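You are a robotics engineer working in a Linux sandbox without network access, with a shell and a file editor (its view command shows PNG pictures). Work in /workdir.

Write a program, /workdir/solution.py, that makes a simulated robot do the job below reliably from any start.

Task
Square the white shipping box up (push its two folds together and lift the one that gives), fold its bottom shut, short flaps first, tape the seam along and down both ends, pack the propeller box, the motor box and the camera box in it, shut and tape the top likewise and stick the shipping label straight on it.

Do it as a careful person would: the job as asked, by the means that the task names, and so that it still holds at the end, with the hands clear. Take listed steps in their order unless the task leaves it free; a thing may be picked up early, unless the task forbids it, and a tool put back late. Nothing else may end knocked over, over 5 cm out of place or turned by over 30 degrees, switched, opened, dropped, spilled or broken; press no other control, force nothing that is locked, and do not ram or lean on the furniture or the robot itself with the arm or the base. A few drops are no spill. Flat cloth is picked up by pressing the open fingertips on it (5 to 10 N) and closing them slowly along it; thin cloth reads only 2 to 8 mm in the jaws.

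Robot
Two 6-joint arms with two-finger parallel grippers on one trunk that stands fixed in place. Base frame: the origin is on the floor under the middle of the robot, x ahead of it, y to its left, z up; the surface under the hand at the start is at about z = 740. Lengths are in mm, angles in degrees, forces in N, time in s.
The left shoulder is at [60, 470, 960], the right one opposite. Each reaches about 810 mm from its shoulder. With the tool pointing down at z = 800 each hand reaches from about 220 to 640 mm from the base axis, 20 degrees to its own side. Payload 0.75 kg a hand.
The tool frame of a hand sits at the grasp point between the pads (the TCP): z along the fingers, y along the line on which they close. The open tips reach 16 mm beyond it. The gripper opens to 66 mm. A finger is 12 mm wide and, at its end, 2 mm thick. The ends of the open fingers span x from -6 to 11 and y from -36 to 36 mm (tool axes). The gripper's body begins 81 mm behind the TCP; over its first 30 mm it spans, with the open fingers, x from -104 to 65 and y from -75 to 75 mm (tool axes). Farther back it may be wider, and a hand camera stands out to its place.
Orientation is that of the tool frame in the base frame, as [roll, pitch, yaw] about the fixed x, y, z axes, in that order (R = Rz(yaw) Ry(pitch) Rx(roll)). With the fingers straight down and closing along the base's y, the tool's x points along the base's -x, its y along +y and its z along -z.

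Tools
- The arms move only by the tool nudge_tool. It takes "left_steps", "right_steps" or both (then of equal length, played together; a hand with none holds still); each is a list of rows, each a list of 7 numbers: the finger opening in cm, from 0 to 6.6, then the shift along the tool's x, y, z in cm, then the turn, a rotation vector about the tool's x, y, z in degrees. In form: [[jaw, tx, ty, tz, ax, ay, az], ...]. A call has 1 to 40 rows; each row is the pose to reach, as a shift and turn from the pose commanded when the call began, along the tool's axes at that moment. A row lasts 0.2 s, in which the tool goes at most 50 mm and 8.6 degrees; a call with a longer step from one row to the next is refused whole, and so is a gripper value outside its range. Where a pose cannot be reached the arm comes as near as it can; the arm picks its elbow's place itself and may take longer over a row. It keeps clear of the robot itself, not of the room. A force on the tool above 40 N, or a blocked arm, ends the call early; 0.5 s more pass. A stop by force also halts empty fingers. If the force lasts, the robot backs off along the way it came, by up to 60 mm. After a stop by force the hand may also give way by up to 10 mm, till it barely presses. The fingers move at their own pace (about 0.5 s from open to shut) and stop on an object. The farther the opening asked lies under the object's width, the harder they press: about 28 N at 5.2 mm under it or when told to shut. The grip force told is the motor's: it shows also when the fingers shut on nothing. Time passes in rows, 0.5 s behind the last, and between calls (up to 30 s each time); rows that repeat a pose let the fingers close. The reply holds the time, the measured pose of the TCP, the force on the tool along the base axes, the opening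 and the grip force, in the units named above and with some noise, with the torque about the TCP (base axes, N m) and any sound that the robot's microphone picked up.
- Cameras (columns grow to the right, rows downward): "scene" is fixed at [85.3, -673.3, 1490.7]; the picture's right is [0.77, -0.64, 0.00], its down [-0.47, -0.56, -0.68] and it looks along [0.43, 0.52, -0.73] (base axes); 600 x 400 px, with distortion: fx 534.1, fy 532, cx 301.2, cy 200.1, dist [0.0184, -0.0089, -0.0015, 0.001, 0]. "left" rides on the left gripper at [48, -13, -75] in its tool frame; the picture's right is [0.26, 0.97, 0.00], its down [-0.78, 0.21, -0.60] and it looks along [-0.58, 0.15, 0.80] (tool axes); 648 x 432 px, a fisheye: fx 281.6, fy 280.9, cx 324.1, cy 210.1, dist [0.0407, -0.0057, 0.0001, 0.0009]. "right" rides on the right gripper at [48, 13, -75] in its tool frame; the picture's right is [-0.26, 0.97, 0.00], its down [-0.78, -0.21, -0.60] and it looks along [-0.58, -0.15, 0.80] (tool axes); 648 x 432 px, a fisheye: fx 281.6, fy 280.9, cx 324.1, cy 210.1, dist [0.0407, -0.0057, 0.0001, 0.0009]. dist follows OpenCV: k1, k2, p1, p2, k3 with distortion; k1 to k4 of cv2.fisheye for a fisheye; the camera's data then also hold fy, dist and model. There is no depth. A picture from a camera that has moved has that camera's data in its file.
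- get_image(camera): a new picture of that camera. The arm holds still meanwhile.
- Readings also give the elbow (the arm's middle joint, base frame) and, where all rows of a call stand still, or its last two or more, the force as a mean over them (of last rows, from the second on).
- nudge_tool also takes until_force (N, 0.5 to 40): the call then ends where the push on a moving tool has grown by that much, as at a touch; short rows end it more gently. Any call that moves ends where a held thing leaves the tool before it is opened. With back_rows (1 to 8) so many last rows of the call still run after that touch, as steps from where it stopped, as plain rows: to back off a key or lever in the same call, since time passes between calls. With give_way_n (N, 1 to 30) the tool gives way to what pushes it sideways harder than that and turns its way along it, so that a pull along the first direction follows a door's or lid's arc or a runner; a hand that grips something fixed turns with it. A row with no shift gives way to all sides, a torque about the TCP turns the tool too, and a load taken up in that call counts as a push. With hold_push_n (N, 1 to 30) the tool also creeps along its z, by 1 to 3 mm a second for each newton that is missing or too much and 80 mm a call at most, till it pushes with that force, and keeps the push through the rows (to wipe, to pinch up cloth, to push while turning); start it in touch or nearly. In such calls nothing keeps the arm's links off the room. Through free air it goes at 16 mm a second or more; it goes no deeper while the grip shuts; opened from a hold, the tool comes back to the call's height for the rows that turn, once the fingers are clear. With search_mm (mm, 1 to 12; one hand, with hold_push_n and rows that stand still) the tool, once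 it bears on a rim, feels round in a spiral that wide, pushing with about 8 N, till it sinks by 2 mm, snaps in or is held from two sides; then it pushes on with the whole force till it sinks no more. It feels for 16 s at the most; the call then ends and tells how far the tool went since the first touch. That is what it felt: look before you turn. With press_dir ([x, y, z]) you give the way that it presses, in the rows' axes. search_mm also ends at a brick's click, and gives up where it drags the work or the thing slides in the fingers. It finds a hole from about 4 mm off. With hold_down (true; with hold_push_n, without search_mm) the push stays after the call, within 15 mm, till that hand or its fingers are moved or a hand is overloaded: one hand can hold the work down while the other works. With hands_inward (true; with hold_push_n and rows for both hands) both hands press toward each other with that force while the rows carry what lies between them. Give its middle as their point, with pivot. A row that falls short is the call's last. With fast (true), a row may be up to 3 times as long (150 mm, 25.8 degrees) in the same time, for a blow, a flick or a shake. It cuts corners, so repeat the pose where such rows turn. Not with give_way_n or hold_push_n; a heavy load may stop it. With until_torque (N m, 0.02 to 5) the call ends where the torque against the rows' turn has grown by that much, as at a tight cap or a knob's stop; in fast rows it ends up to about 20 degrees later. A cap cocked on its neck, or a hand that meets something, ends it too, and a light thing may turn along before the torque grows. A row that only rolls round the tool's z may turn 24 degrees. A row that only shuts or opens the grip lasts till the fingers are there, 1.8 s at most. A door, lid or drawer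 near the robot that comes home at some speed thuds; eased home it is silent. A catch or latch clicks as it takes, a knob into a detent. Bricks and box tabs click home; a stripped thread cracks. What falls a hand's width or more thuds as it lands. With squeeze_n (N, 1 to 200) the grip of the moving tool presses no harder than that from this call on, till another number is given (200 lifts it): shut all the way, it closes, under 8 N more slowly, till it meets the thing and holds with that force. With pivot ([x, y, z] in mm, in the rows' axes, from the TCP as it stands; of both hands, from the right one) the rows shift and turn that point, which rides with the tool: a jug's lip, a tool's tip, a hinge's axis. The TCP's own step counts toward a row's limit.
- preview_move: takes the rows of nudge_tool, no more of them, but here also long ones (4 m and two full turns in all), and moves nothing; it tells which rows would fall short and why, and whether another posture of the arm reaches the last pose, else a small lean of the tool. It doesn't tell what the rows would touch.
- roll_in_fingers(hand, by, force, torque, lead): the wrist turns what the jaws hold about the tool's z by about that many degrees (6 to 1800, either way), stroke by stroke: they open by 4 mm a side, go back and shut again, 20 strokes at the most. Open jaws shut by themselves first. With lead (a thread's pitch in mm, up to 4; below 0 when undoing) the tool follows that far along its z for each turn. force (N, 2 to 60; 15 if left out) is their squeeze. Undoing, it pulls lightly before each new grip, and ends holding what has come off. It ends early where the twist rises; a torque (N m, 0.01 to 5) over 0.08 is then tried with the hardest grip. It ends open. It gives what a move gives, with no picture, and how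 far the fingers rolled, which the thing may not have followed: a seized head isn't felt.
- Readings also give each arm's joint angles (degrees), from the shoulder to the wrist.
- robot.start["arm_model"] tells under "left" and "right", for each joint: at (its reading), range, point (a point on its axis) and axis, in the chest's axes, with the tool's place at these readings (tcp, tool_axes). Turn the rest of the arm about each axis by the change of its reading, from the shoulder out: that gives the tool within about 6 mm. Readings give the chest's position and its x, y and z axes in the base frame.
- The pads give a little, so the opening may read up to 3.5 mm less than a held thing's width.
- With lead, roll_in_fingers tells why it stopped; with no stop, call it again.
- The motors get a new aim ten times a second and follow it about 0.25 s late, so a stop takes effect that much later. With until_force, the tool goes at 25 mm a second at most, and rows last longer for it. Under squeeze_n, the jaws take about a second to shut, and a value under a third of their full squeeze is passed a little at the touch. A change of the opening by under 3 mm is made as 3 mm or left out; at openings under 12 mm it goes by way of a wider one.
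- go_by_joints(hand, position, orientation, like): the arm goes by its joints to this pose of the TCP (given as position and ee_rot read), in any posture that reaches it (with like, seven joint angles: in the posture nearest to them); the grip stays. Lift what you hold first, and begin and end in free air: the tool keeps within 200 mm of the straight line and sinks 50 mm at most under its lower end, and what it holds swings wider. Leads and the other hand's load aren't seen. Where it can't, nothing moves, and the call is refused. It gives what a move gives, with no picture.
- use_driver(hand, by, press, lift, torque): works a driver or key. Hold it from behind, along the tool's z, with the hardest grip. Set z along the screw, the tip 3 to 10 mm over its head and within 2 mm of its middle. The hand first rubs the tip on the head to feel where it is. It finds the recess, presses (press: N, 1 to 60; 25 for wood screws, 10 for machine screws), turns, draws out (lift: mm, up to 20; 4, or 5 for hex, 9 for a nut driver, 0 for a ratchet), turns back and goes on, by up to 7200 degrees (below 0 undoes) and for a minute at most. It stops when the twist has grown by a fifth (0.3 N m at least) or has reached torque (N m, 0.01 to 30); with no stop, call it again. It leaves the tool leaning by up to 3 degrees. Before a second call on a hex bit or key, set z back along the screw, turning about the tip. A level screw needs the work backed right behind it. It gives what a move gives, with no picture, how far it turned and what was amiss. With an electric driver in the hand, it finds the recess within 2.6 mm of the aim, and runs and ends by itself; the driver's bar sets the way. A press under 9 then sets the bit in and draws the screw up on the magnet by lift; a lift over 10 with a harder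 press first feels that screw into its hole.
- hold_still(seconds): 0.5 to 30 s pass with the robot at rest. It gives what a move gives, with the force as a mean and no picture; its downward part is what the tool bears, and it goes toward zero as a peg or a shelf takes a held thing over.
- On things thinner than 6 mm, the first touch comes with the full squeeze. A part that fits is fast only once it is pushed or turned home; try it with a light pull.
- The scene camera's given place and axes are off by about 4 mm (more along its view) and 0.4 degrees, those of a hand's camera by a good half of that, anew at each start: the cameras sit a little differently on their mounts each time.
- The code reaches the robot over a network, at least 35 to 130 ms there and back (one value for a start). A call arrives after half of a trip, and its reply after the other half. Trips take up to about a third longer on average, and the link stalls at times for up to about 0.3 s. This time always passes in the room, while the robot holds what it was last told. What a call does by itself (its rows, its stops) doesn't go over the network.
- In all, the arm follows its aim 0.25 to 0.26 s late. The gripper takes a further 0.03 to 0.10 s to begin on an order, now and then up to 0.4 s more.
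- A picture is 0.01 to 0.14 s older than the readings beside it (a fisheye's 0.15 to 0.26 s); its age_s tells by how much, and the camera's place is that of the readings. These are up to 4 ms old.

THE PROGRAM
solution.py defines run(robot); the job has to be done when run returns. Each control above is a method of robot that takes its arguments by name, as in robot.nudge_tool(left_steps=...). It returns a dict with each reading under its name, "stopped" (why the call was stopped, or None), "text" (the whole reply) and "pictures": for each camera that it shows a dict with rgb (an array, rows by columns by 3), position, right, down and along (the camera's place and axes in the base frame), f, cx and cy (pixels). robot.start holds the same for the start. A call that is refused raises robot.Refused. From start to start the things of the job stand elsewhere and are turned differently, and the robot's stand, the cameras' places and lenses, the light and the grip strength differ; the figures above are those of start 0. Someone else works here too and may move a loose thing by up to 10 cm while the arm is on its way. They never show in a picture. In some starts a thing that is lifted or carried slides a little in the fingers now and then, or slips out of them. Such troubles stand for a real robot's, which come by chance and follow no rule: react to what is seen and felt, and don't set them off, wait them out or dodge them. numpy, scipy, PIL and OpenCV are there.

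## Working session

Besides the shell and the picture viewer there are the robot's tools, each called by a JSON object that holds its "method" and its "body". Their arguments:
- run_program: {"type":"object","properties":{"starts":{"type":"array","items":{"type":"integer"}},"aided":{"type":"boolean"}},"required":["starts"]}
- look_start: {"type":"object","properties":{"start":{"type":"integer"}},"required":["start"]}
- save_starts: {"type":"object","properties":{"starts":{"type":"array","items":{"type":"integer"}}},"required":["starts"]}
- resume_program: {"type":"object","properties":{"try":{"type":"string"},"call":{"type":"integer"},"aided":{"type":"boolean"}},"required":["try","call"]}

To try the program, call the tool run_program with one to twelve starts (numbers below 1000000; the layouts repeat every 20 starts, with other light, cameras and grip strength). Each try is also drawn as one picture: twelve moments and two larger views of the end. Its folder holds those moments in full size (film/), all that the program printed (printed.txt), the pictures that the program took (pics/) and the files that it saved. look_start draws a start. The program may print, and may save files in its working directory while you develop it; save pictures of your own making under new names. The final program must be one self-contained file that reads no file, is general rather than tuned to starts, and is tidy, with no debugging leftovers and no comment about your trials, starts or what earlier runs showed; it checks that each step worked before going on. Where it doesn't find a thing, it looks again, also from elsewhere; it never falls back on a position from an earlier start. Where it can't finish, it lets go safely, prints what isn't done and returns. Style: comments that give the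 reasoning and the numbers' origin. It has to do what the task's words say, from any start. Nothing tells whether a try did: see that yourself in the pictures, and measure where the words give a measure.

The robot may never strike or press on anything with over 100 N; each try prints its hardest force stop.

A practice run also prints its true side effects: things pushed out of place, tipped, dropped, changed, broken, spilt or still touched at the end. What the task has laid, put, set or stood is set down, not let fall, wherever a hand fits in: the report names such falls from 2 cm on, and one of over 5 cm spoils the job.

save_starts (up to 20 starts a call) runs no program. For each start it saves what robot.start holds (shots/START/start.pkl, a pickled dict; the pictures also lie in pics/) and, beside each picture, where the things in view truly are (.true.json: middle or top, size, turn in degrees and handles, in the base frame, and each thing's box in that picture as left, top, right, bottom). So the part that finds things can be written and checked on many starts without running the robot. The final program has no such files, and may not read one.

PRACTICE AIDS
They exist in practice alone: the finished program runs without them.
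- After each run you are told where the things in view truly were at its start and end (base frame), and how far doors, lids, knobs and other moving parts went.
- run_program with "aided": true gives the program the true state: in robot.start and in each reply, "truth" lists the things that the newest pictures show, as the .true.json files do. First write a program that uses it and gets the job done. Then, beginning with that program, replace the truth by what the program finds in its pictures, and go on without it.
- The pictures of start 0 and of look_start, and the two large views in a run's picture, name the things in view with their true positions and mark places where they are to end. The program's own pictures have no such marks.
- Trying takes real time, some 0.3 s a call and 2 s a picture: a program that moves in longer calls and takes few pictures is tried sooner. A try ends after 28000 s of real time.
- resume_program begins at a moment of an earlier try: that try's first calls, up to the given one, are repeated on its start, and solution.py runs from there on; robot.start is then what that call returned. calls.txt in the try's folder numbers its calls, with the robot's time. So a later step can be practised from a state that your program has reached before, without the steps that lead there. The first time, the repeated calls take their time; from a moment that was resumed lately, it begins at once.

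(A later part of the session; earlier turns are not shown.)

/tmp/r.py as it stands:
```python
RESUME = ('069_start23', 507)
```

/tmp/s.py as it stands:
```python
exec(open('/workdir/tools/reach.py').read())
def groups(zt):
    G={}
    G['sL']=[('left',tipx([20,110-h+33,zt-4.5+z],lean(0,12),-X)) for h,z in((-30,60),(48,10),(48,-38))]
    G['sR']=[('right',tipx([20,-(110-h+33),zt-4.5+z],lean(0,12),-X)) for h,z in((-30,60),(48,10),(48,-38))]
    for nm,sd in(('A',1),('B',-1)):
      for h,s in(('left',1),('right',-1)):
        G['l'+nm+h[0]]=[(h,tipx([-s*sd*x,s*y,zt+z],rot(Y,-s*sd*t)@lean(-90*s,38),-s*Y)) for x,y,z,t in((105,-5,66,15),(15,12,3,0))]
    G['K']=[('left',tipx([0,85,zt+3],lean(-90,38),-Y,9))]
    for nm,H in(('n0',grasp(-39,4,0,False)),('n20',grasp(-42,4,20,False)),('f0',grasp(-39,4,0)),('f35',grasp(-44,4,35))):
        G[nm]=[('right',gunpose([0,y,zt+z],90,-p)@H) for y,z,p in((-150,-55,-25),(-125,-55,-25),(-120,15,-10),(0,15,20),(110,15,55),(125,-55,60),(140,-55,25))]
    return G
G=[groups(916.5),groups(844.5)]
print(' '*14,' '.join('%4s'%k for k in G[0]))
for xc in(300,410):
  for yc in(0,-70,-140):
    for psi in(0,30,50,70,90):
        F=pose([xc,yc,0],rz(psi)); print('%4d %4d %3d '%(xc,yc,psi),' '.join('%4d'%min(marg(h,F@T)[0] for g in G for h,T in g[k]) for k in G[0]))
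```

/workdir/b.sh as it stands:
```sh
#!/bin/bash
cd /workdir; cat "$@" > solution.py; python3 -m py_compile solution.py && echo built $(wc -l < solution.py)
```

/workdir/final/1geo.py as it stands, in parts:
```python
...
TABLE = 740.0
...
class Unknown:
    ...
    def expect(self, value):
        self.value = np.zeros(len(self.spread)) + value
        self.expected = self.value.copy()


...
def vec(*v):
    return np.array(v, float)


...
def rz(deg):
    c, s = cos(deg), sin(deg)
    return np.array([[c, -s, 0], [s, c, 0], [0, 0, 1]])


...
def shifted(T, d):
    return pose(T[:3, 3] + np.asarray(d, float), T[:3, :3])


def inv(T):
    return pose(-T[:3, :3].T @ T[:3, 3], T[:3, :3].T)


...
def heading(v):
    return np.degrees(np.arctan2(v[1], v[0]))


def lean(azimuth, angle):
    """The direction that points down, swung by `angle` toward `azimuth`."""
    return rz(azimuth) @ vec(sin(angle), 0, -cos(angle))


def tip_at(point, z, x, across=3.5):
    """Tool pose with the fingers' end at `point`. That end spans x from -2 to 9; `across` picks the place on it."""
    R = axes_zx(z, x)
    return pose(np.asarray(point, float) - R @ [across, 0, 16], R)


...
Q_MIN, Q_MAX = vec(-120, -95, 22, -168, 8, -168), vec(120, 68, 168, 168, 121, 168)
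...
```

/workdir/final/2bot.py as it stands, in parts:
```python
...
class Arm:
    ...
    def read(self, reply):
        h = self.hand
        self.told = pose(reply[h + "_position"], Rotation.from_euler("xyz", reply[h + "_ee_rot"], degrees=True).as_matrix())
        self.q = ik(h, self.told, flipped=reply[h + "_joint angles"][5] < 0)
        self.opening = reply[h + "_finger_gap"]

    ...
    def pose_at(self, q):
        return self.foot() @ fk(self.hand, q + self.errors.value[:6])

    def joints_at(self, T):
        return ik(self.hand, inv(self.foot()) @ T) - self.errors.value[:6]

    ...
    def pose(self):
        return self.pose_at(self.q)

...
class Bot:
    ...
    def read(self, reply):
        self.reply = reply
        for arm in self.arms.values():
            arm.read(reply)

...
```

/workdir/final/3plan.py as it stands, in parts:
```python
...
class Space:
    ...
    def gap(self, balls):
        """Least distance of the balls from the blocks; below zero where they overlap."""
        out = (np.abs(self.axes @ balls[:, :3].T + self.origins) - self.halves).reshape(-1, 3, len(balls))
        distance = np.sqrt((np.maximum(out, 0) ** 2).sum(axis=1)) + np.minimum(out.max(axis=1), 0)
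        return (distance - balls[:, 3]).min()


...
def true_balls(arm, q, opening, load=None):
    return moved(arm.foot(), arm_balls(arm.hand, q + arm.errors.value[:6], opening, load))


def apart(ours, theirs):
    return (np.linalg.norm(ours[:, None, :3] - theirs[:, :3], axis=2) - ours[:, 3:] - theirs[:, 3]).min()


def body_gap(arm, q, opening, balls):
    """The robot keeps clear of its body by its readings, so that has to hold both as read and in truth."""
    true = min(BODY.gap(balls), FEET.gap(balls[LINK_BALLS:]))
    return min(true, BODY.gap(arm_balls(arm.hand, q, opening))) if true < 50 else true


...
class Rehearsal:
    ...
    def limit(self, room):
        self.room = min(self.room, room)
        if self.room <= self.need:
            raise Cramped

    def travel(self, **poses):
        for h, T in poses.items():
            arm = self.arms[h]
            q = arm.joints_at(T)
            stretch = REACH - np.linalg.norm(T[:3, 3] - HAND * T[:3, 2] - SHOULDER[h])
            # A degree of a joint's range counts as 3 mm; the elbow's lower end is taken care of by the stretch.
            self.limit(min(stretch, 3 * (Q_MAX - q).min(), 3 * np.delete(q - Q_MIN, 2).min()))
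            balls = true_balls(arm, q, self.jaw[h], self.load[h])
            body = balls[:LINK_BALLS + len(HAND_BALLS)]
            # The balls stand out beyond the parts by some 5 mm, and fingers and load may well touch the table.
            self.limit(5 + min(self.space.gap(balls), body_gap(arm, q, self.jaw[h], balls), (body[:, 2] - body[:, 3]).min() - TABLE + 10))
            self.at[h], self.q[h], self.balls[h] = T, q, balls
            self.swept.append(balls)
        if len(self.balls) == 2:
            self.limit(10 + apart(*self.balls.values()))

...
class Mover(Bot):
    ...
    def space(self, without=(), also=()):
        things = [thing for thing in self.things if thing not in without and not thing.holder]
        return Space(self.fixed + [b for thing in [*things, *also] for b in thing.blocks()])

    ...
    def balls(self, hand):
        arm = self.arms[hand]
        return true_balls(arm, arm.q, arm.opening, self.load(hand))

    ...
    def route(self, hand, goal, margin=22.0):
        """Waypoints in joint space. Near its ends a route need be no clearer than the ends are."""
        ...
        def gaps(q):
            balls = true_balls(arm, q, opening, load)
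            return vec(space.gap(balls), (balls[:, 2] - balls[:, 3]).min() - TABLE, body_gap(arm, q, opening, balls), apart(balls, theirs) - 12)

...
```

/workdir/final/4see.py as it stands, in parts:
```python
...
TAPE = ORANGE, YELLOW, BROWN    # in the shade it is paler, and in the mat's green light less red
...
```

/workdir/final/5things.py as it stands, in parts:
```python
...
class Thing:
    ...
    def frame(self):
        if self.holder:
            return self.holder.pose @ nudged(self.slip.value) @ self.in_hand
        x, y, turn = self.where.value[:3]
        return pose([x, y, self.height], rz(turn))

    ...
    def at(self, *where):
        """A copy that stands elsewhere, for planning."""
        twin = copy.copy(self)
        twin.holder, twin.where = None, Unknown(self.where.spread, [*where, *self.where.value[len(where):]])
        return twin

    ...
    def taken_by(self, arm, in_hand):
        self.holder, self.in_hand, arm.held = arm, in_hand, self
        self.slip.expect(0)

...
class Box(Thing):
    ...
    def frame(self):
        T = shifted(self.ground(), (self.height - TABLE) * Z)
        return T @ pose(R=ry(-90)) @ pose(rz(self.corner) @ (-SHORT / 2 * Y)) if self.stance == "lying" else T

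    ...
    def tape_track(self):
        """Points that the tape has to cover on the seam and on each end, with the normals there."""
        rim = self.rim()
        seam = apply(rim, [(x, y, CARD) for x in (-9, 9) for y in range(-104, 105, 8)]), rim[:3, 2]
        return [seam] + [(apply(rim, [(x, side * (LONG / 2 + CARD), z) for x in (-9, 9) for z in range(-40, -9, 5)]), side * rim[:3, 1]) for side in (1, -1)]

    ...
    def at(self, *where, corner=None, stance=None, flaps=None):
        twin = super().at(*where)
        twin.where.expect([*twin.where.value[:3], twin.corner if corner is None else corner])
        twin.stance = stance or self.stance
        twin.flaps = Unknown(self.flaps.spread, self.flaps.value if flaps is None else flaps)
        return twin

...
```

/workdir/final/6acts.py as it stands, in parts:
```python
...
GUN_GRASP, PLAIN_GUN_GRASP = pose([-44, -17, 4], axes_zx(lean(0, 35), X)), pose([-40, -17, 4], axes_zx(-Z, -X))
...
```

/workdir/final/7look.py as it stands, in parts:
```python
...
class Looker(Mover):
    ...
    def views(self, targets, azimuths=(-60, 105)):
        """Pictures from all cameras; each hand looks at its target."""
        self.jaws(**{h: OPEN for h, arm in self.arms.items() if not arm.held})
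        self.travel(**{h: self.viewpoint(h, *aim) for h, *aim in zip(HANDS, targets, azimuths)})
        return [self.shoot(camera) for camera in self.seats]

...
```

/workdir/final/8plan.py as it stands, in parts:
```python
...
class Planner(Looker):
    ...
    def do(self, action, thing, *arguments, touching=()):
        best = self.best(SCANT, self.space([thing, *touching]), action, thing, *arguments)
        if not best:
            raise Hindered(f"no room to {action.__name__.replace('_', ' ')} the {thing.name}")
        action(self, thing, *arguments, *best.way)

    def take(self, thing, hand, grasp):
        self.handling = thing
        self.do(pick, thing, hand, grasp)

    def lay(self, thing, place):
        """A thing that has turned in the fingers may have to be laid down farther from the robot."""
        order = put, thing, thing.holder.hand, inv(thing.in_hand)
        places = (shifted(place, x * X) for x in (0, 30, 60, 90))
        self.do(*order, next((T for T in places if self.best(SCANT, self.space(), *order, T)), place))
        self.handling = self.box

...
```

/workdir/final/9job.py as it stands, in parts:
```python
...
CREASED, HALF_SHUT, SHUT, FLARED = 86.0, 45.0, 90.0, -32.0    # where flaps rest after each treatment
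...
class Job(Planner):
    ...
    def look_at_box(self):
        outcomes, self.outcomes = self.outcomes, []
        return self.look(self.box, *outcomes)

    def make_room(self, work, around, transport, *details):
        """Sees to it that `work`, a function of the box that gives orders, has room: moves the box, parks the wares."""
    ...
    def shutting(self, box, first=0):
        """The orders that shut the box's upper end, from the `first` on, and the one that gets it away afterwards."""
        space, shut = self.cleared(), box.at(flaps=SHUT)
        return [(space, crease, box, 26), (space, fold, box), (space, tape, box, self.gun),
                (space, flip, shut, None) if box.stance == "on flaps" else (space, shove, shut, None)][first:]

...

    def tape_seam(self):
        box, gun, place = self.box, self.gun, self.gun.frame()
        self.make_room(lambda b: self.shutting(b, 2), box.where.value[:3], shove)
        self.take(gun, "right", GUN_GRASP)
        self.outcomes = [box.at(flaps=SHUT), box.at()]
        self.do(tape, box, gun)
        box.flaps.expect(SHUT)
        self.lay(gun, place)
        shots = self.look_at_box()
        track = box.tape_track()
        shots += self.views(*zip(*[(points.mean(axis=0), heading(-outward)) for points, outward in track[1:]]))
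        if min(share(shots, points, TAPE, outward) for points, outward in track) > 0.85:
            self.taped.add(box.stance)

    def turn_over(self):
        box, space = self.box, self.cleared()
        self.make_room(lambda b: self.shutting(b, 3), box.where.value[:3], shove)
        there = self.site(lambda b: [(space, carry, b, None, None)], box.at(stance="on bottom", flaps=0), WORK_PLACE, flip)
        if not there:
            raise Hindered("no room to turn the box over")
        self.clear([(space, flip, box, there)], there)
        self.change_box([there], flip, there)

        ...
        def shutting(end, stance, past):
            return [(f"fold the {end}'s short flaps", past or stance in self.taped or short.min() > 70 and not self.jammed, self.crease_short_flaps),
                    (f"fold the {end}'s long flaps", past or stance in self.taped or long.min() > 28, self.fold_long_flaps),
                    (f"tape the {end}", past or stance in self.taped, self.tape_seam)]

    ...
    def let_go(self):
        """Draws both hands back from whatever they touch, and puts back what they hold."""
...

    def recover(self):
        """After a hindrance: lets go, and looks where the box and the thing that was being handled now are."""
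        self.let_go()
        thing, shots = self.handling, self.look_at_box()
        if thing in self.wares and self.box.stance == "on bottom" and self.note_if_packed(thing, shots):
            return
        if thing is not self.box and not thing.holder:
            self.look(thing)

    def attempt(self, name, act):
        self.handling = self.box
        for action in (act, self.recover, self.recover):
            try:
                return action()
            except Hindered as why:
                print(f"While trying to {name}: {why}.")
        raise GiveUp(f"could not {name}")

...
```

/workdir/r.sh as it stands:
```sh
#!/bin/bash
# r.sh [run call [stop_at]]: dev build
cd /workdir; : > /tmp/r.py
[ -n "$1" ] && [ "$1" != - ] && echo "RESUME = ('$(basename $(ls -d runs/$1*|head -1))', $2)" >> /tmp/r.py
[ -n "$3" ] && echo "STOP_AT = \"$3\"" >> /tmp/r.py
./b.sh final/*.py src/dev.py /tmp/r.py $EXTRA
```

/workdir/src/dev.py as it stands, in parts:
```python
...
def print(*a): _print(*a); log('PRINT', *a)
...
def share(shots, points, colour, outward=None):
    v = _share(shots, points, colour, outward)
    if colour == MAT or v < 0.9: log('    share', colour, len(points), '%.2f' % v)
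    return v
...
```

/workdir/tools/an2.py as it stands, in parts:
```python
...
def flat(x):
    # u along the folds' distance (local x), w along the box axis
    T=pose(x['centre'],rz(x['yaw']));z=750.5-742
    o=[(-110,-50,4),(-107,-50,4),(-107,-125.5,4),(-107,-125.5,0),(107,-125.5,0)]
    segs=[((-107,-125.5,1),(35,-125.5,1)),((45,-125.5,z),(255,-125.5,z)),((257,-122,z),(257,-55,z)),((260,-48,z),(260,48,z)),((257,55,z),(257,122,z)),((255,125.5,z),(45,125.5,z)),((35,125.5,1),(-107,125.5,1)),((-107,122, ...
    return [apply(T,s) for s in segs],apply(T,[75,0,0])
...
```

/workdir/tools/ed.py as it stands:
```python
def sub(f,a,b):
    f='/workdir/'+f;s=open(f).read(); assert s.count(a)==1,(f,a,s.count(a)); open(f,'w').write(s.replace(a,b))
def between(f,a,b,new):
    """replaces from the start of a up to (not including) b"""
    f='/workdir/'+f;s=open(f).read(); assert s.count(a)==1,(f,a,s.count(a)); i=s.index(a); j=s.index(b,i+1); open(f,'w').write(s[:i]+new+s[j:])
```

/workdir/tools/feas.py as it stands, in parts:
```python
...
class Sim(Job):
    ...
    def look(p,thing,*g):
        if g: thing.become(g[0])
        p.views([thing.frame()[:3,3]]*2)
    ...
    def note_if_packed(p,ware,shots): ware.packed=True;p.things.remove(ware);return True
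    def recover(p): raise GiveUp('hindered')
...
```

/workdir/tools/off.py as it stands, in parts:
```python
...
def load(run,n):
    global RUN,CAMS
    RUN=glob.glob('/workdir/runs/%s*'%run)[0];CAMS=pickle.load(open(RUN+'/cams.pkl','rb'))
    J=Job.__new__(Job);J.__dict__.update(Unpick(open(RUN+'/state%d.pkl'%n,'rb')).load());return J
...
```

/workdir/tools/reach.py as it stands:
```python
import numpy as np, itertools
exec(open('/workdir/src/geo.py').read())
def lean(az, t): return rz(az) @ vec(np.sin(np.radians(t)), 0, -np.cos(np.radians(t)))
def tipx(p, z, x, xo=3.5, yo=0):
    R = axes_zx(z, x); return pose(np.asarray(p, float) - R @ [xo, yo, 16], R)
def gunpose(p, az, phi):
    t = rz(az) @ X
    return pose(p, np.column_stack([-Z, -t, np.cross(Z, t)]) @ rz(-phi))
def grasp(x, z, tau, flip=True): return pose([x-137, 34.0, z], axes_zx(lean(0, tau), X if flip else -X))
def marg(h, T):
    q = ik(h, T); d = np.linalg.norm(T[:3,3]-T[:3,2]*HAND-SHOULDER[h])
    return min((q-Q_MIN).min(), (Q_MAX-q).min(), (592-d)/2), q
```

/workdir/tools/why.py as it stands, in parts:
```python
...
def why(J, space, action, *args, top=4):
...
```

```bash
cd /workdir && cat final/1geo.py | sed -n '1,193p' | grep -v '^\s*$' | cut -c1-170 | sed -n '1,150p'
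```

```text
"""Squares up the flat shipping box, shuts and tapes its bottom, packs it, shuts and tapes its top and labels it.
Lengths are in mm, angles in degrees, forces in N. Poses are 4 x 4 matrices in the base frame.
"""
import collections
import contextlib
import copy
import functools
import itertools
import cv2
import numpy as np
from scipy.spatial.transform import Rotation
X, Y, Z = np.eye(3)
HANDS = ("left", "right")
TABLE = 740.0
class Hindered(Exception):
    """A motion could not be made as planned. The step looks again and has another try."""
class GiveUp(Exception):
    """A step cannot be done."""
class Unknown:
    """Numbers that the pictures have to tell, with what is expected of them beforehand and how surely."""
    def __init__(self, spread, value=0.0):
        self.spread = np.array(spread, float)
        self.expect(value)
    def expect(self, value):
        self.value = np.zeros(len(self.spread)) + value
        self.expected = self.value.copy()
# ---------------------------------------------------------------------------------------------------------------
# Geometry
def vec(*v):
    return np.array(v, float)
def unit(v):
    v = np.asarray(v, float)
    return v / np.linalg.norm(v)
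def sin(deg):
    return np.sin(np.radians(deg))
def cos(deg):
    return np.cos(np.radians(deg))
def rx(deg):
    c, s = cos(deg), sin(deg)
    return np.array([[1, 0, 0], [0, c, -s], [0, s, c]])
def ry(deg):
    c, s = cos(deg), sin(deg)
    return np.array([[c, 0, s], [0, 1, 0], [-s, 0, c]])
def rz(deg):
    c, s = cos(deg), sin(deg)
    return np.array([[c, -s, 0], [s, c, 0], [0, 0, 1]])
def rotv(v):
    """Rotation matrix of a rotation vector."""
    return cv2.Rodrigues(np.radians(np.asarray(v, float)))[0]
def logr(R):
    return Rotation.from_matrix(R).as_rotvec(degrees=True)
def pose(p=(0, 0, 0), R=None):
    T = np.eye(4)
    T[:3, 3] = p
    if R is not None:
        T[:3, :3] = R
    return T
def nudged(v):
    """The pose of a shift and a rotation vector."""
    return pose(v[:3], rotv(v[3:6]))
def shifted(T, d):
    return pose(T[:3, 3] + np.asarray(d, float), T[:3, :3])
def inv(T):
    return pose(-T[:3, :3].T @ T[:3, 3], T[:3, :3].T)
def apply(T, points):
    return np.asarray(points, float) @ T[:3, :3].T + T[:3, 3]
def axes_zx(z, x):
    """Axes with that z and with x as near to `x` as can be."""
    z = unit(z)
    x = unit(np.asarray(x, float) - z * np.dot(x, z))
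    return np.array([x, [z[1] * x[2] - z[2] * x[1], z[2] * x[0] - z[0] * x[2], z[0] * x[1] - z[1] * x[0]], z]).T
def blend(A, B, s):
    return pose(A[:3, 3] + s * (B[:3, 3] - A[:3, 3]), A[:3, :3] @ rotv(s * logr(A[:3, :3].T @ B[:3, :3])))
def gap(A, B):
    """Distance and angle between two poses."""
    cosine = (np.sum(A[:3, :3] * B[:3, :3]) - 1) / 2
    return np.linalg.norm(A[:3, 3] - B[:3, 3]), np.degrees(np.arccos(np.clip(cosine, -1, 1)))
def wrap(angle, period=360.0):
    return (angle + period / 2) % period - period / 2
def heading(v):
    return np.degrees(np.arctan2(v[1], v[0]))
def lean(azimuth, angle):
    """The direction that points down, swung by `angle` toward `azimuth`."""
    return rz(azimuth) @ vec(sin(angle), 0, -cos(angle))
def tip_at(point, z, x, across=3.5):
    """Tool pose with the fingers' end at `point`. That end spans x from -2 to 9; `across` picks the place on it."""
    R = axes_zx(z, x)
    return pose(np.asarray(point, float) - R @ [across, 0, 16], R)
# ---------------------------------------------------------------------------------------------------------------
# The arms
# Link lengths as they follow from robot.start["arm_model"]; the left arm is the right one's mirror.
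SHOULDER = {"left": vec(60, 470, 960), "right": vec(60, -470, 960)}
MIRROR = {"left": vec(-1, 1, 1, -1, 1, -1), "right": np.ones(6)}
UPPER, FORE, HAND = vec(59.55, 0, 300), 300.0, 199.7
# The joints' ranges less a reserve for sag, friction and zero errors; elbow and wrist stay clear of being straight.
Q_MIN, Q_MAX = vec(-120, -95, 22, -168, 8, -168), vec(120, 68, 168, 168, 121, 168)
def other(hand):
    return HANDS[hand == "left"]
def chain(hand, q):
    """Tool pose, and a point on and the direction of each joint's axis."""
    R1 = rz(q[0])
    R2 = R1 @ ry(q[1])
    R3 = R2 @ ry(q[2])
    R4 = R3 @ rz(q[3])
    R6 = R4 @ ry(q[4]) @ rz(q[5])
    s = SHOULDER[hand]
    e = s + R2 @ UPPER
    w = e + R3[:, 2] * FORE
    return (pose(w + R6[:, 2] * HAND, R6), np.array([s, s, e, w, w, w]),
            np.array([Z, R1[:, 1], R1[:, 1], R3[:, 2], R4[:, 1], R6[:, 2]]))
def fk(hand, q):
    return chain(hand, q)[0]
def ik(hand, T, flipped=False):
    """Elbow-up joint angles for a tool pose. The wrist bends one way only, so no path crosses its singularity."""
    w = T[:3, 3] - T[:3, 2] * HAND - SHOULDER[hand]
    q1 = np.degrees(np.arctan2(w[1], w[0]))
    d, a = np.linalg.norm(w), np.linalg.norm(UPPER)
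    bend = np.arccos(np.clip((d * d - a * a - FORE ** 2) / (2 * a * FORE), -1, 1))
    lean = np.arctan2(np.hypot(w[0], w[1]), w[2]) - np.arctan2(FORE * np.sin(bend), a + FORE * np.cos(bend))
    off = np.arctan2(UPPER[0], UPPER[2])
    q2, q3 = np.degrees(lean - off), np.degrees(bend + off)
    W = (rz(q1) @ ry(q2 + q3)).T @ T[:3, :3]
    sign = -1 if flipped else 1
    q4 = np.degrees(np.arctan2(sign * W[1, 2], sign * W[0, 2]))
    q5 = sign * np.degrees(np.arccos(np.clip(W[2, 2], -1, 1)))
    V = (rz(q4) @ ry(q5)).T @ W
    return vec(q1, q2, q3, q4, q5, np.degrees(np.arctan2(V[1, 0], V[0, 0])))
```

```bash
cd /workdir && cat > /tmp/a.py <<'E'
exec(open('/workdir/tools/off.py').read()); exec(open('/workdir/tools/why.py').read())
J=load('081',649)
print('gun',J.gun.where.value,'box',J.box.where.value,'home',J.gun_home.where.value)
why(J,J.space([J.box,J.gun]),tape,J.box,J.gun,55,0,top=6)
arm=J.arms['right']; place=J.gun.frame()
J.gun.taken_by(arm,inv(GUN_GRASP)); J.box.flaps.expect(90)
rim=J.box.rim()
T=rim @ pose([0, 134, 110], np.column_stack([-Z, -Y, -X]) @ rz(25)) @ pose(-J.gun.tip) @ GUN_GRASP
arm.q=arm.joints_at(T); arm.opening=21
J.arms['left'].q=J.arms['left'].joints_at(rim @ tip_at([62, 10, 40], lean(180, 48), X, -2))
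goal=arm.joints_at(shifted(place@GUN_GRASP,70*Z))
path=J.route('right',goal); print(np.array(path))
for a,b in zip(path,path[1:]):
    for s in np.linspace(0,1,11):
        q=a+(b-a)*s; G=arm.pose_at(q)@inv(GUN_GRASP)
        print(q.round(),G[:3,3].round(),'up in gun axes',(G[2,:3]*100).round())
E
python3 /tmp/a.py
```

```text
gun [ 433.2 -670.7    7.4] box [ 369.7 -104.5   57.5   89.8] home [ 436.  -496.6    2.9]
tape room 9
   10 right q5 [ 395. -126. 1037.] [ 48.  -3. 116. -20.  11.  -8.]
   25 right body [148.  32. 928.] 36 [214.  -5. 876.]
   27 left q5 [317. -48. 886.] [-67.  28.  93.  21.  17. -25.]
   31 left stretch [402. -36. 892.]
   32 both apart [288. -53. 884.] [ 395. -126. 1037.]
   37 left q2 [402. -36. 855.] [-43.  56.  52. -48.  69.  99.]
[[ 86.   -0.5  95.6 -56.3  50.5  35.7]
 [ 86.   -0.5  95.6 -56.3  50.5  35.7]
 [ 50.2  -0.2 100.8 -49.7  47.   41.9]
 [ 50.2  -0.2 100.8 -49.7  47.   41.9]
 [ 48.5  -0.2 101.2 -48.7  46.7  42.4]
 [ 36.8  -0.1 103.9 -41.7  44.5  45.6]
 [ 34.3  -0.1 104.5 -40.1  44.   46.4]
 [ 16.3   2.3 109.7 -18.6  41.4  51.9]
 [-45.9  12.8 126.6  56.2  33.2  73.3]
 [-45.6  13.9 126.1  56.2  33.6  74.5]]
[ 86.  -0.  96. -56.  50.  36.] [ 247.  -27. 1099.] up in gun axes [-91.  42.   0.]
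[ 86.  -0.  96. -56.  50.  36.] [ 247.  -27. 1099.] up in gun axes [-91.  42.   0.]
[ 86.  -0.  96. -56.  50.  36.] [ 247.  -27. 1099.] up in gun axes [-91.  42.   0.]
[ 86.  -0.  96. -56.  50.  36.] [ 247.  -27. 1099.] up in gun axes [-91.  42.   0.]
[ 86.  -0.  96. -56.  50.  36.] [ 247.  -27. 1099.] up in gun axes [-91.  42.   0.]
[ 86.  -0.  96. -56.  50.  36.] [ 247.  -27. 1099.] up in gun axes [-91.  42.   0.]
[ 86.  -0.  96. -56.  50.  36.] [ 247.  -27. 1099.] up in gun axes [-91.  42.   0.]
[ 86.  -0.  96. -56.  50.  36.] [ 247.  -27. 1099.] up in gun axes [-91.  42.   0.]
[ 86.  -0.  96. -56.  50.  36.] [ 247.  -27. 1099.] up in gun axes [-91.  42.   0.]
[ 86.  -0.  96. -56.  50.  36.] [ 247.  -27. 1099.] up in gun axes [-91.  42.   0.]
[ 86.  -0.  96. -56.  50.  36.] [ 247.  -27. 1099.] up in gun axes [-91.  42.   0.]
[ 86.  -0.  96. -56.  50.  36.] [ 247.  -27. 1099.] up in gun axes [-91.  42.   0.]
[ 82.  -0.  96. -56.  50.  36.] [ 273.  -39. 1094.] up in gun axes [-91.  41.   1.]
[ 79.  -0.  97. -55.  50.  37.] [ 297.  -54. 1088.] up in gun axes [-92.  39.   2.]
[ 75.  -0.  97. -54.  49.  38.] [ 321.  -69. 1082.] up in gun axes [-93.  38.   3.]
[ 72.  -0.  98. -54.  49.  38.] [ 343.  -86. 1077.] up in gun axes [-93.  36.   3.]
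[ 68.  -0.  98. -53.  49.  39.] [ 364. -104. 1071.] up in gun axes [-94.  35.   4.]
[ 65.  -0.  99. -52.  48.  39.] [ 384. -124. 1066.] up in gun axes [-94.  33.   5.]
[ 61.  -0.  99. -52.  48.  40.] [ 403. -144. 1060.] up in gun axes [-95.  31.   6.]
[ 57.  -0. 100. -51.  48.  41.] [ 421. -166. 1055.] up in gun axes [-95.  30.   7.]
[ 54.  -0. 100. -50.  47.  41.] [ 437. -188. 1049.] up in gun axes [-96.  28.   8.]
[ 50.  -0. 101. -50.  47.  42.] [ 452. -212. 1044.] up in gun axes [-96.  27.   9.]
[ 50.  -0. 101. -50.  47.  42.] [ 452. -212. 1044.] up in gun axes [-96.  27.   9.]
[ 50.  -0. 101. -50.  47.  42.] [ 452. -212. 1044.] up in gun axes [-96.  27.   9.]
[ 50.  -0. 101. -50.  47.  42.] [ 452. -212. 1044.] up in gun axes [-96.  27.   9.]
[ 50.  -0. 101. -50.  47.  42.] [ 452. -212. 1044.] up in gun axes [-96.  27.   9.]
[ 50.  -0. 101. -50.  47.  42.] [ 452. -212. 1044.] up in gun axes [-96.  27.   9.]
[ 50.  -0. 101. -50.  47.  42.] [ 452. -212. 1044.] up in gun axes [-96.  27.   9.]
[ 50.  -0. 101. -50.  47.  42.] [ 452. -212. 1044.] up in gun axes [-96.  27.   9.]
[ 50.  -0. 101. -50.  47.  42.] [ 452. -212. 1044.] up in gun axes [-96.  27.   9.]
[ 50.  -0. 101. -50.  47.  42.] [ 452. -212. 1044.] up in gun axes [-96.  27.   9.]
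[ 50.  -0. 101. -50.  47.  42.] [ 452. -212. 1044.] up in gun axes [-96.  27.   9.]
[ 50.  -0. 101. -50.  47.  42.] [ 452. -212. 1044.] up in gun axes [-96.  27.   9.]
[ 50.  -0. 101. -50.  47.  42.] [ 452. -212. 1044.] up in gun axes [-96.  27.   9.]
[ 50.  -0. 101. -50.  47.  42.] [ 452. -213. 1044.] up in gun axes [-96.  27.   9.]
[ 50.  -0. 101. -50.  47.  42.] [ 453. -214. 1043.] up in gun axes [-96.  26.   9.]
[ 50.  -0. 101. -49.  47.  42.] [ 453. -215. 1043.] up in gun axes [-96.  26.   9.]
[ 49.  -0. 101. -49.  47.  42.] [ 454. -216. 1042.] up in gun axes [-96.  26.   9.]
[ 49.  -0. 101. -49.  47.  42.] [ 454. -217. 1042.] up in gun axes [-96.  26.   9.]
[ 49.  -0. 101. -49.  47.  42.] [ 455. -218. 1041.] up in gun axes [-96.  26.   9.]
[ 49.  -0. 101. -49.  47.  42.] [ 455. -219. 1041.] up in gun axes [-96.  25.   9.]
[ 49.  -0. 101. -49.  47.  42.] [ 455. -220. 1040.] up in gun axes [-96.  25.   9.]
[ 49.  -0. 101. -49.  47.  42.] [ 456. -221. 1040.] up in gun axes [-96.  25.  10.]
[ 48.  -0. 101. -49.  47.  42.] [ 456. -222. 1039.] up in gun axes [-96.  25.  10.]
[ 48.  -0. 101. -49.  47.  42.] [ 456. -222. 1039.] up in gun axes [-96.  25.  10.]
[ 47.  -0. 101. -48.  46.  43.] [ 459. -229. 1036.] up in gun axes [-97.  23.  10.]
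[ 46.  -0. 102. -47.  46.  43.] [ 462. -236. 1032.] up in gun axes [-97.  22.  11.]
[ 45.  -0. 102. -47.  46.  43.] [ 465. -243. 1029.] up in gun axes [-97.  21.  12.]
[ 44.  -0. 102. -46.  46.  44.] [ 468. -250. 1026.] up in gun axes [-97.  19.  13.]
[ 43.  -0. 103. -45.  46.  44.] [ 470. -257. 1022.] up in gun axes [-97.  18.  13.]
[ 41.  -0. 103. -45.  45.  44.] [ 472. -264. 1019.] up in gun axes [-98.  16.  14.]
[ 40.  -0. 103. -44.  45.  45.] [ 475. -271. 1016.] up in gun axes [-98.  15.  15.]
[ 39.  -0. 103. -43.  45.  45.] [ 477. -278. 1013.] up in gun axes [-98.  14.  16.]
[ 38.  -0. 104. -42.  45.  45.] [ 479. -285. 1010.] up in gun axes [-98.  12.  16.]
[ 37.  -0. 104. -42.  45.  46.] [ 480. -292. 1007.] up in gun axes [-98.  11.  17.]
[ 37.  -0. 104. -42.  45.  46.] [ 480. -292. 1007.] up in gun axes [-98.  11.  17.]
[ 37.  -0. 104. -42.  44.  46.] [ 481. -294. 1006.] up in gun axes [-98.  11.  17.]
[ 36.  -0. 104. -41.  44.  46.] [ 481. -295. 1005.] up in gun axes [-98.  10.  18.]
[ 36.  -0. 104. -41.  44.  46.] [ 482. -297. 1005.] up in gun axes [-98.  10.  18.]
[ 36.  -0. 104. -41.  44.  46.] [ 482. -298. 1004.] up in gun axes [-98.  10.  18.]
[ 36.  -0. 104. -41.  44.  46.] [ 482. -300. 1003.] up in gun axes [-98.   9.  18.]
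[ 35.  -0. 104. -41.  44.  46.] [ 483. -302. 1003.] up in gun axes [-98.   9.  18.]
[ 35.  -0. 104. -41.  44.  46.] [ 483. -303. 1002.] up in gun axes [-98.   9.  18.]
[ 35.  -0. 104. -40.  44.  46.] [ 483. -305. 1001.] up in gun axes [-98.   8.  19.]
[ 35.  -0. 104. -40.  44.  46.] [ 484. -306. 1001.] up in gun axes [-98.   8.  19.]
[ 34.  -0. 105. -40.  44.  46.] [ 484. -308. 1000.] up in gun axes [-98.   8.  19.]
[ 34.  -0. 105. -40.  44.  46.] [ 484. -308. 1000.] up in gun axes [-98.   8.  19.]
[ 32.   0. 105. -38.  44.  47.] [ 484. -317.  991.] up in gun axes [-98.   5.  22.]
[ 31.   0. 106. -36.  44.  47.] [ 483. -325.  983.] up in gun axes [-97.   1.  24.]
[ 29.   1. 106. -34.  43.  48.] [ 483. -334.  975.] up in gun axes [-96.  -2.  27.]
[ 27.   1. 107. -32.  43.  49.] [ 482. -342.  968.] up in gun axes [-95.  -5.  29.]
[ 25.   1. 107. -29.  43.  49.] [ 481. -351.  960.] up in gun axes [-94.  -8.  32.]
[ 23.   1. 108. -27.  42.  50.] [ 480. -358.  953.] up in gun axes [-93. -11.  35.]
[ 22.   2. 108. -25.  42.  50.] [ 478. -366.  947.] up in gun axes [-92. -14.  37.]
[ 20.   2. 109. -23.  42.  51.] [ 477. -374.  940.] up in gun axes [-90. -17.  40.]
[ 18.   2. 109. -21.  42.  51.] [ 476. -381.  934.] up in gun axes [-88. -19.  43.]
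[ 16.   2. 110. -19.  41.  52.] [ 474. -388.  928.] up in gun axes [-87. -22.  45.]
[ 16.   2. 110. -19.  41.  52.] [ 474. -388.  928.] up in gun axes [-87. -22.  45.]
[ 10.   3. 111. -11.  41.  54.] [ 470. -411.  910.] up in gun axes [-79. -29.  54.]
[  4.   4. 113.  -4.  40.  56.] [ 466. -433.  894.] up in gun axes [-70. -35.  63.]
[ -2.   5. 115.   4.  39.  58.] [ 463. -455.  882.] up in gun axes [-60. -38.  71.]
[ -9.   7. 116.  11.  38.  60.] [ 461. -478.  873.] up in gun axes [-49. -39.  78.]
[-15.   8. 118.  19.  37.  63.] [ 460. -502.  865.] up in gun axes [-38. -37.  84.]
[-21.   9. 120.  26.  36.  65.] [ 460. -530.  860.] up in gun axes [-28. -34.  90.]
[-27.  10. 122.  34.  36.  67.] [ 457. -561.  855.] up in gun axes [-19. -28.  94.]
[-33.  11. 123.  41.  35.  69.] [ 453. -595.  852.] up in gun axes [-11. -21.  97.]
[-40.  12. 125.  49.  34.  71.] [ 445. -633.  848.] up in gun axes [ -4. -12.  99.]
[-46.  13. 127.  56.  33.  73.] [ 431. -673.  844.] up in gun axes [  0.  -3. 100.]
[-46.  13. 127.  56.  33.  73.] [ 431. -673.  844.] up in gun axes [  0.  -3. 100.]
[-46.  13. 127.  56.  33.  73.] [ 431. -673.  844.] up in gun axes [  0.  -3. 100.]
[-46.  13. 127.  56.  33.  74.] [ 431. -673.  843.] up in gun axes [  0.  -2. 100.]
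[-46.  13. 126.  56.  33.  74.] [ 432. -672.  843.] up in gun axes [  0.  -2. 100.]
[-46.  13. 126.  56.  33.  74.] [ 432. -672.  842.] up in gun axes [  0.  -2. 100.]
[-46.  13. 126.  56.  33.  74.] [ 432. -672.  842.] up in gun axes [  0.  -1. 100.]
[-46.  13. 126.  56.  33.  74.] [ 432. -672.  841.] up in gun axes [  0.  -1. 100.]
[-46.  14. 126.  56.  34.  74.] [ 433. -671.  841.] up in gun axes [  0.  -1. 100.]
[-46.  14. 126.  56.  34.  74.] [ 433. -671.  840.] up in gun axes [  0.  -1. 100.]
[-46.  14. 126.  56.  34.  74.] [ 433. -671.  840.] up in gun axes [  0.  -0. 100.]
[-46.  14. 126.  56.  34.  75.] [ 433. -671.  839.] up in gun axes [ -0.  -0. 100.]
```

```bash
cd /workdir && cat > /tmp/e.py <<'E'
exec(open('/workdir/tools/ed.py').read())
sub('3plan','''            self.limit(min(stretch, 3 * (Q_MAX - q).min(), 3 * np.delete(q - Q_MIN, 2).min()))''',
'''            # A nearly straight wrist is to be avoided, but it still works.
            self.limit(min(stretch, 3 * (Q_MAX - q).min(), 3 * np.delete(q - Q_MIN, [2, 4]).min(), np.interp(q[4], [0, 8, 108], [-7, 0, 300])))''')
sub('3plan','''            return vec(space.gap(balls), (balls[:, 2] - balls[:, 3]).min() - TABLE, body_gap(arm, q, opening, balls), apart(balls, theirs) - 12)''',
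'''            # A load that came to lie on one finger would prise the jaws open: they stay within 20 degrees of level.
            level = margin + 35 - 100 * abs(arm.pose_at(q)[2, 1]) if arm.held else margin
            return vec(space.gap(balls), (balls[:, 2] - balls[:, 3]).min() - TABLE, body_gap(arm, q, opening, balls), apart(balls, theirs) - 12, level)''')
between('9job','    def tape_seam(self):','    def turn_over(self):','''    def note_if_taped(self):
        """Only tape keeps the long flaps flat. Both ends are then looked at from straight ahead."""
        box = self.box
        if box.flaps.value[2:].min() > 75:
            track = box.tape_track()
            shots = self.views([box.rim()[:3, 3]] * 2) + self.views(*zip(*[(points.mean(axis=0), heading(-outward)) for points, outward in track[1:]]))
            if min(share(shots, points, TAPE, outward) for points, outward in track) > 0.85:
                self.taped.add(box.stance)

    def tape_seam(self):
        box, gun, place = self.box, self.gun, self.gun.frame()
        self.make_room(lambda b: self.shutting(b, 2), box.where.value[:3], shove)
        self.take(gun, "right", GUN_GRASP)
        self.outcomes = [box.at(flaps=SHUT), box.at()]
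        self.do(tape, box, gun)
        box.flaps.expect(SHUT)
        self.lay(gun, place)
        self.look_at_box()
        self.note_if_taped()

''')
between('9job','    def recover(self):','    def attempt(','''    def recover(self):
        """After a hindrance: lets go, and looks how far the step has got and where the thing that it handled now is."""
        self.let_go()
        thing, shots = self.handling, self.look_at_box()
        if thing in self.wares and self.box.stance == "on bottom" and self.note_if_packed(thing, shots):
            return
        if thing is not self.box and not thing.holder:
            # The job can go on until the thing is needed again.
            with contextlib.suppress(GiveUp):
                self.look(thing)
        if self.box.stance not in self.taped:
            self.note_if_taped()

''')
E
python3 /tmp/e.py; cat tools/ed.py; cat > /tmp/a.py <<'E'
exec(open('/workdir/tools/off.py').read()); exec(open('/workdir/tools/why.py').read())
import time
J=load('081',649)
arm=J.arms['right']; place=J.gun.frame()
J.gun.taken_by(arm,inv(GUN_GRASP)); J.box.flaps.expect(90)
rim=J.box.rim()
T=rim @ pose([0, 134, 110], np.column_stack([-Z, -Y, -X]) @ rz(25)) @ pose(-J.gun.tip) @ GUN_GRASP
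arm.q=arm.joints_at(T); arm.opening=21
J.arms['left'].q=J.arms['left'].joints_at(rim @ tip_at([62, 10, 40], lean(180, 48), X, -2))
goal=arm.joints_at(shifted(place@GUN_GRASP,70*Z))
for k in range(6):
    t=time.time();path=J.route('right',goal); Q=[a+(b-a)*s for a,b in zip(path,path[1:]) for s in np.linspace(0,1,11)]
    print(len(path),'%.1fs'%(time.time()-t),'max y %.2f'%max(abs(arm.pose_at(q)[2,1]) for q in Q),'maxz',max(arm.pose_at(q)[2,3] for q in Q).round(), np.abs(np.diff(path,axis=0)).sum(0).round())
Q=[arm.q+(goal-arm.q)*s for s in np.linspace(0,1,11)]
print([int(J.space().gap(true_balls(arm,q,21,J.load('right')))) for q in Q],[round(arm.pose_at(q)[2,1],2) for q in Q],[int(body_gap(arm,q,21,true_balls(arm,q,21,J.load('right')))) for q in Q])
E
python3 /tmp/a.py
```

```text
def sub(f,a,b):
    f='/workdir/'+f;s=open(f).read(); assert s.count(a)==1,(f,a,s.count(a)); open(f,'w').write(s.replace(a,b))
def between(f,a,b,new):
    """replaces from the start of a up to (not including) b"""
    f='/workdir/'+f;s=open(f).read(); assert s.count(a)==1,(f,a,s.count(a)); i=s.index(a); j=s.index(b,i+1); open(f,'w').write(s[:i]+new+s[j:])
10 0.1s max y 0.42 maxz 1132.0 [132.  14.  32. 113.  18.  39.]
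8 0.1s max y 0.44 maxz 1132.0 [132.  21.  41. 114.  21.  39.]
9 0.2s max y 0.57 maxz 1133.0 [132.  25.  31. 113.  17.  39.]
9 0.2s max y 0.47 maxz 1132.0 [132.  21.  33. 113.  17.  41.]
10 0.1s max y 0.47 maxz 1132.0 [132.  21.  31. 113.  17.  39.]
9 0.1s max y 0.64 maxz 1143.0 [132.  19.  31. 113.  17.  39.]
[96, 33, -9, -17, -15, -16, 14, 104, 87, 126, 89] [np.float64(-0.42), np.float64(-0.23), np.float64(-0.04), np.float64(0.13), np.float64(0.26), np.float64(0.34), np.float64(0.37), np.float64(0.34), np.float64(0.26), np.float64(0.14), np.float64(0.0)] [120, 95, 96, 114, 147, 182, 187, 186, 167, 102, 47]Traceback (most recent call last):
  File "/tmp/e.py", line 2, in <module>
    sub('3plan','''            self.limit(min(stretch, 3 * (Q_MAX - q).min(), 3 * np.delete(q - Q_MIN, 2).min()))''',
    ~~~^^^^^^^^^^^^^^^^^^^^^^^^^^^^^^^^^^^^^^^^^^^^^^^^^^^^^^^^^^^^^^^^^^^^^^^^^^^^^^^^^^^^^^^^^^^^^^^^^^^^^^^^^^^^^^
    '''            # A nearly straight wrist is to be avoided, but it still works.
    ^^^^^^^^^^^^^^^^^^^^^^^^^^^^^^^^^^^^^^^^^^^^^^^^^^^^^^^^^^^^^^^^^^^^^^^^^^^^^^
                self.limit(min(stretch, 3 * (Q_MAX - q).min(), 3 * np.delete(q - Q_MIN, [2, 4]).min(), np.interp(q[4], [0, 8, 108], [-7, 0, 300])))''')
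                ^^^^^^^^^^^^^^^^^^^^^^^^^^^^^^^^^^^^^^^^^^^^^^^^^^^^^^^^^^^^^^^^^^^^^^^^^^^^^^^^^^^^^^^^^^^^^^^^^^^^^^^^^^^^^^^^^^^^^^^^^^^^^^^^^^^^^^^
  File "<string>", line 2, in sub
FileNotFoundError: [Errno 2] No such file or directory: '/workdir/3plan'
```

```bash
cd /workdir && cat > tools/ed.py <<'E'
def _f(f): return '/workdir/'+(f if '/' in f else 'final/%s.py'%f)
def sub(f,a,b):
    f=_f(f);s=open(f).read(); assert s.count(a)==1,(f,a,s.count(a)); open(f,'w').write(s.replace(a,b))
def between(f,a,b,new):
    """replaces from the start of a up to (not including) b"""
    f=_f(f);s=open(f).read(); assert s.count(a)==1,(f,a,s.count(a)); i=s.index(a); j=s.index(b,i+1); open(f,'w').write(s[:i]+new+s[j:])
E
python3 /tmp/e.py && python3 /tmp/a.py | head -6
```

```text
11 0.3s max y 0.42 maxz 1132.0 [132.  16.  30. 113.  19.  39.]
9 0.3s max y 0.42 maxz 1145.0 [144.  43.  45. 113.  43.  50.]
10 0.1s max y 0.42 maxz 1193.0 [132.  38.  31. 113.  42.  39.]
11 0.2s max y 0.42 maxz 1132.0 [135.  35.  32. 115.  39.  39.]
15 0.1s max y 0.42 maxz 1180.0 [132.  46.  45. 115.  26.  55.]
13 0.1s max y 0.42 maxz 1136.0 [142.  52.  62. 113.  24.  39.]
```

```bash
cd /workdir && ./r.sh 069_start23 507
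```

```text
built 2301
```

{"method": "resume_program", "body": {"try": "069_start23", "call": 507, "aided": true}}

```text
start 23: the program ran to its end; ended at 1782 s after 305 calls; force stops 5, the hardest at 49 N; side effects: none; picture: runs/082_start23/film.png
truly, at the start (base frame, mm): white shipping box middle [305.0, -140.0, 742.0], turned -87.0 degrees; propeller box middle [365.0, 80.0, 755.0], turned -74.0 degrees; white shipping box inside top [261.0, -143.0, 818.0], turned -87.0 degrees; motor box middle [236.0, 113.0, 760.0], turned 98.0 degrees; camera box middle [264.0, 274.0, 757.0], turned 118.0 degrees; shipping label middle [487.0, 36.0, 815.0], turned -115.0 degrees; white shipping box front top flap middle [394.0, -135.0, 742.0], turned to 0.0 degrees (shut 90.0, open 0.0); white shipping box left top flap middle [388.0, -100.0, 748.0], turned to 0.0 degrees (shut 90.0, open 0.0); white shipping box back top flap middle [403.0, -285.0, 751.0], turned to 0.0 degrees (shut 90.0, open 0.0); white shipping box left wall middle [303.0, -105.0, 748.0], turned to 2.0 degrees (shut 90.0, open 0.0); white shipping box back wall middle [314.0, -290.0, 751.0], turned to 178.0 degrees (shut 90.0, open 0.0); white shipping box right top flap middle [401.0, -320.0, 744.0], turned to -0.0 degrees (shut 90.0, open 0.0); white shipping box right wall middle [316.0, -325.0, 744.0], turned to 2.0 degrees (shut 90.0, open 0.0); white shipping box front bottom flap middle [216.0, -146.0, 742.0], turned to 0.0 degrees (shut 90.0, open 0.0); white shipping box left bottom flap middle [218.0, -111.0, 748.0], turned to 0.0 degrees (shut 90.0, open 0.0); white shipping box back bottom flap middle [225.0, -295.0, 751.0], turned to 0.0 degrees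 (shut 90.0, open 0.0)
truly, at the end (base frame, mm): white shipping box middle [353.0, -186.0, 793.0], turned 143.0 degrees; propeller box middle [440.0, -151.0, 762.0], turned -129.0 degrees; shipping label middle [487.0, 36.0, 815.0], turned -115.0 degrees; green clip-in battery middle [330.0, 497.0, 754.0], turned -90.0 degrees; nose camera middle [232.0, 530.0, 750.0], turned -90.0 degrees; white shipping box front top flap middle [369.0, -165.0, 871.0], turned to 43.0 degrees (shut 90.0, open 0.0); purple flight controller middle [230.0, 600.0, 745.0], turned -90.0 degrees; top plate middle [333.0, 590.0, 747.0], turned -90.0 degrees; blue tape gun middle [423.0, -677.0, 769.0], turned 2.0 degrees; white shipping box left top flap middle [458.0, -169.0, 841.0], turned to 86.6 degrees (shut 90.0, open 0.0)
truly, parts that move: white shipping box front top flap turns from 90 (shut) to 0 (open) degrees: 0 at the start, -32.6 to 90.3 on the way, 43 at the end; white shipping box left top flap turns from 90 (shut) to 0 (open) degrees: 0 at the start, 0 to 90 on the way, 86.6 at the end; white shipping box back top flap turns from 90 (shut) to 0 (open) degrees: 0 at the start, -30.4 to 90.3 on the way, 46.1 at the end; white shipping box left wall turns from 90 (shut) to 0 (open) degrees: 2 at the start, 2 to 90 on the way, 90 at the end; white shipping box back wall turns from 90 (shut) to 0 (open) degrees: 178 at the start, 90 to 178 on the way, 90 at the end; white shipping box right top flap turns from 90 (shut) to 0 (open) degrees: -0 at the start, -0 to 90 on the way, 86.6 at the end; white shipping box right wall turns from 90 (shut) to 0 (open) degrees: 2 at the start, 2 to 90 on the way, 90 at the end; white shipping box front bottom flap turns from 90 (shut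) to 0 (open) degrees: 0 at the start, 0 to 90 on the way, 90 at the end
While trying to fold the top's short flaps: stopped in row 10 (right hand): the force on the tool passed its limit at 43 N (the readings are from after the stop); the commanded pose is now the measured one.
While trying to fold the top's short flaps: no room to crease the shipping box.
While trying to fold the top's short flaps: no room to crease the shipping box.
While trying to fold the top's short flaps: no room to crease the shipping box.
While trying to fold the top's short flaps: no room to crease the shipping box.
Giving up: could not fold the top's short flaps. Not done: fold the top's short flaps; fold the top's long flaps; tape the top; stick the label on; put the tape gun back.
```

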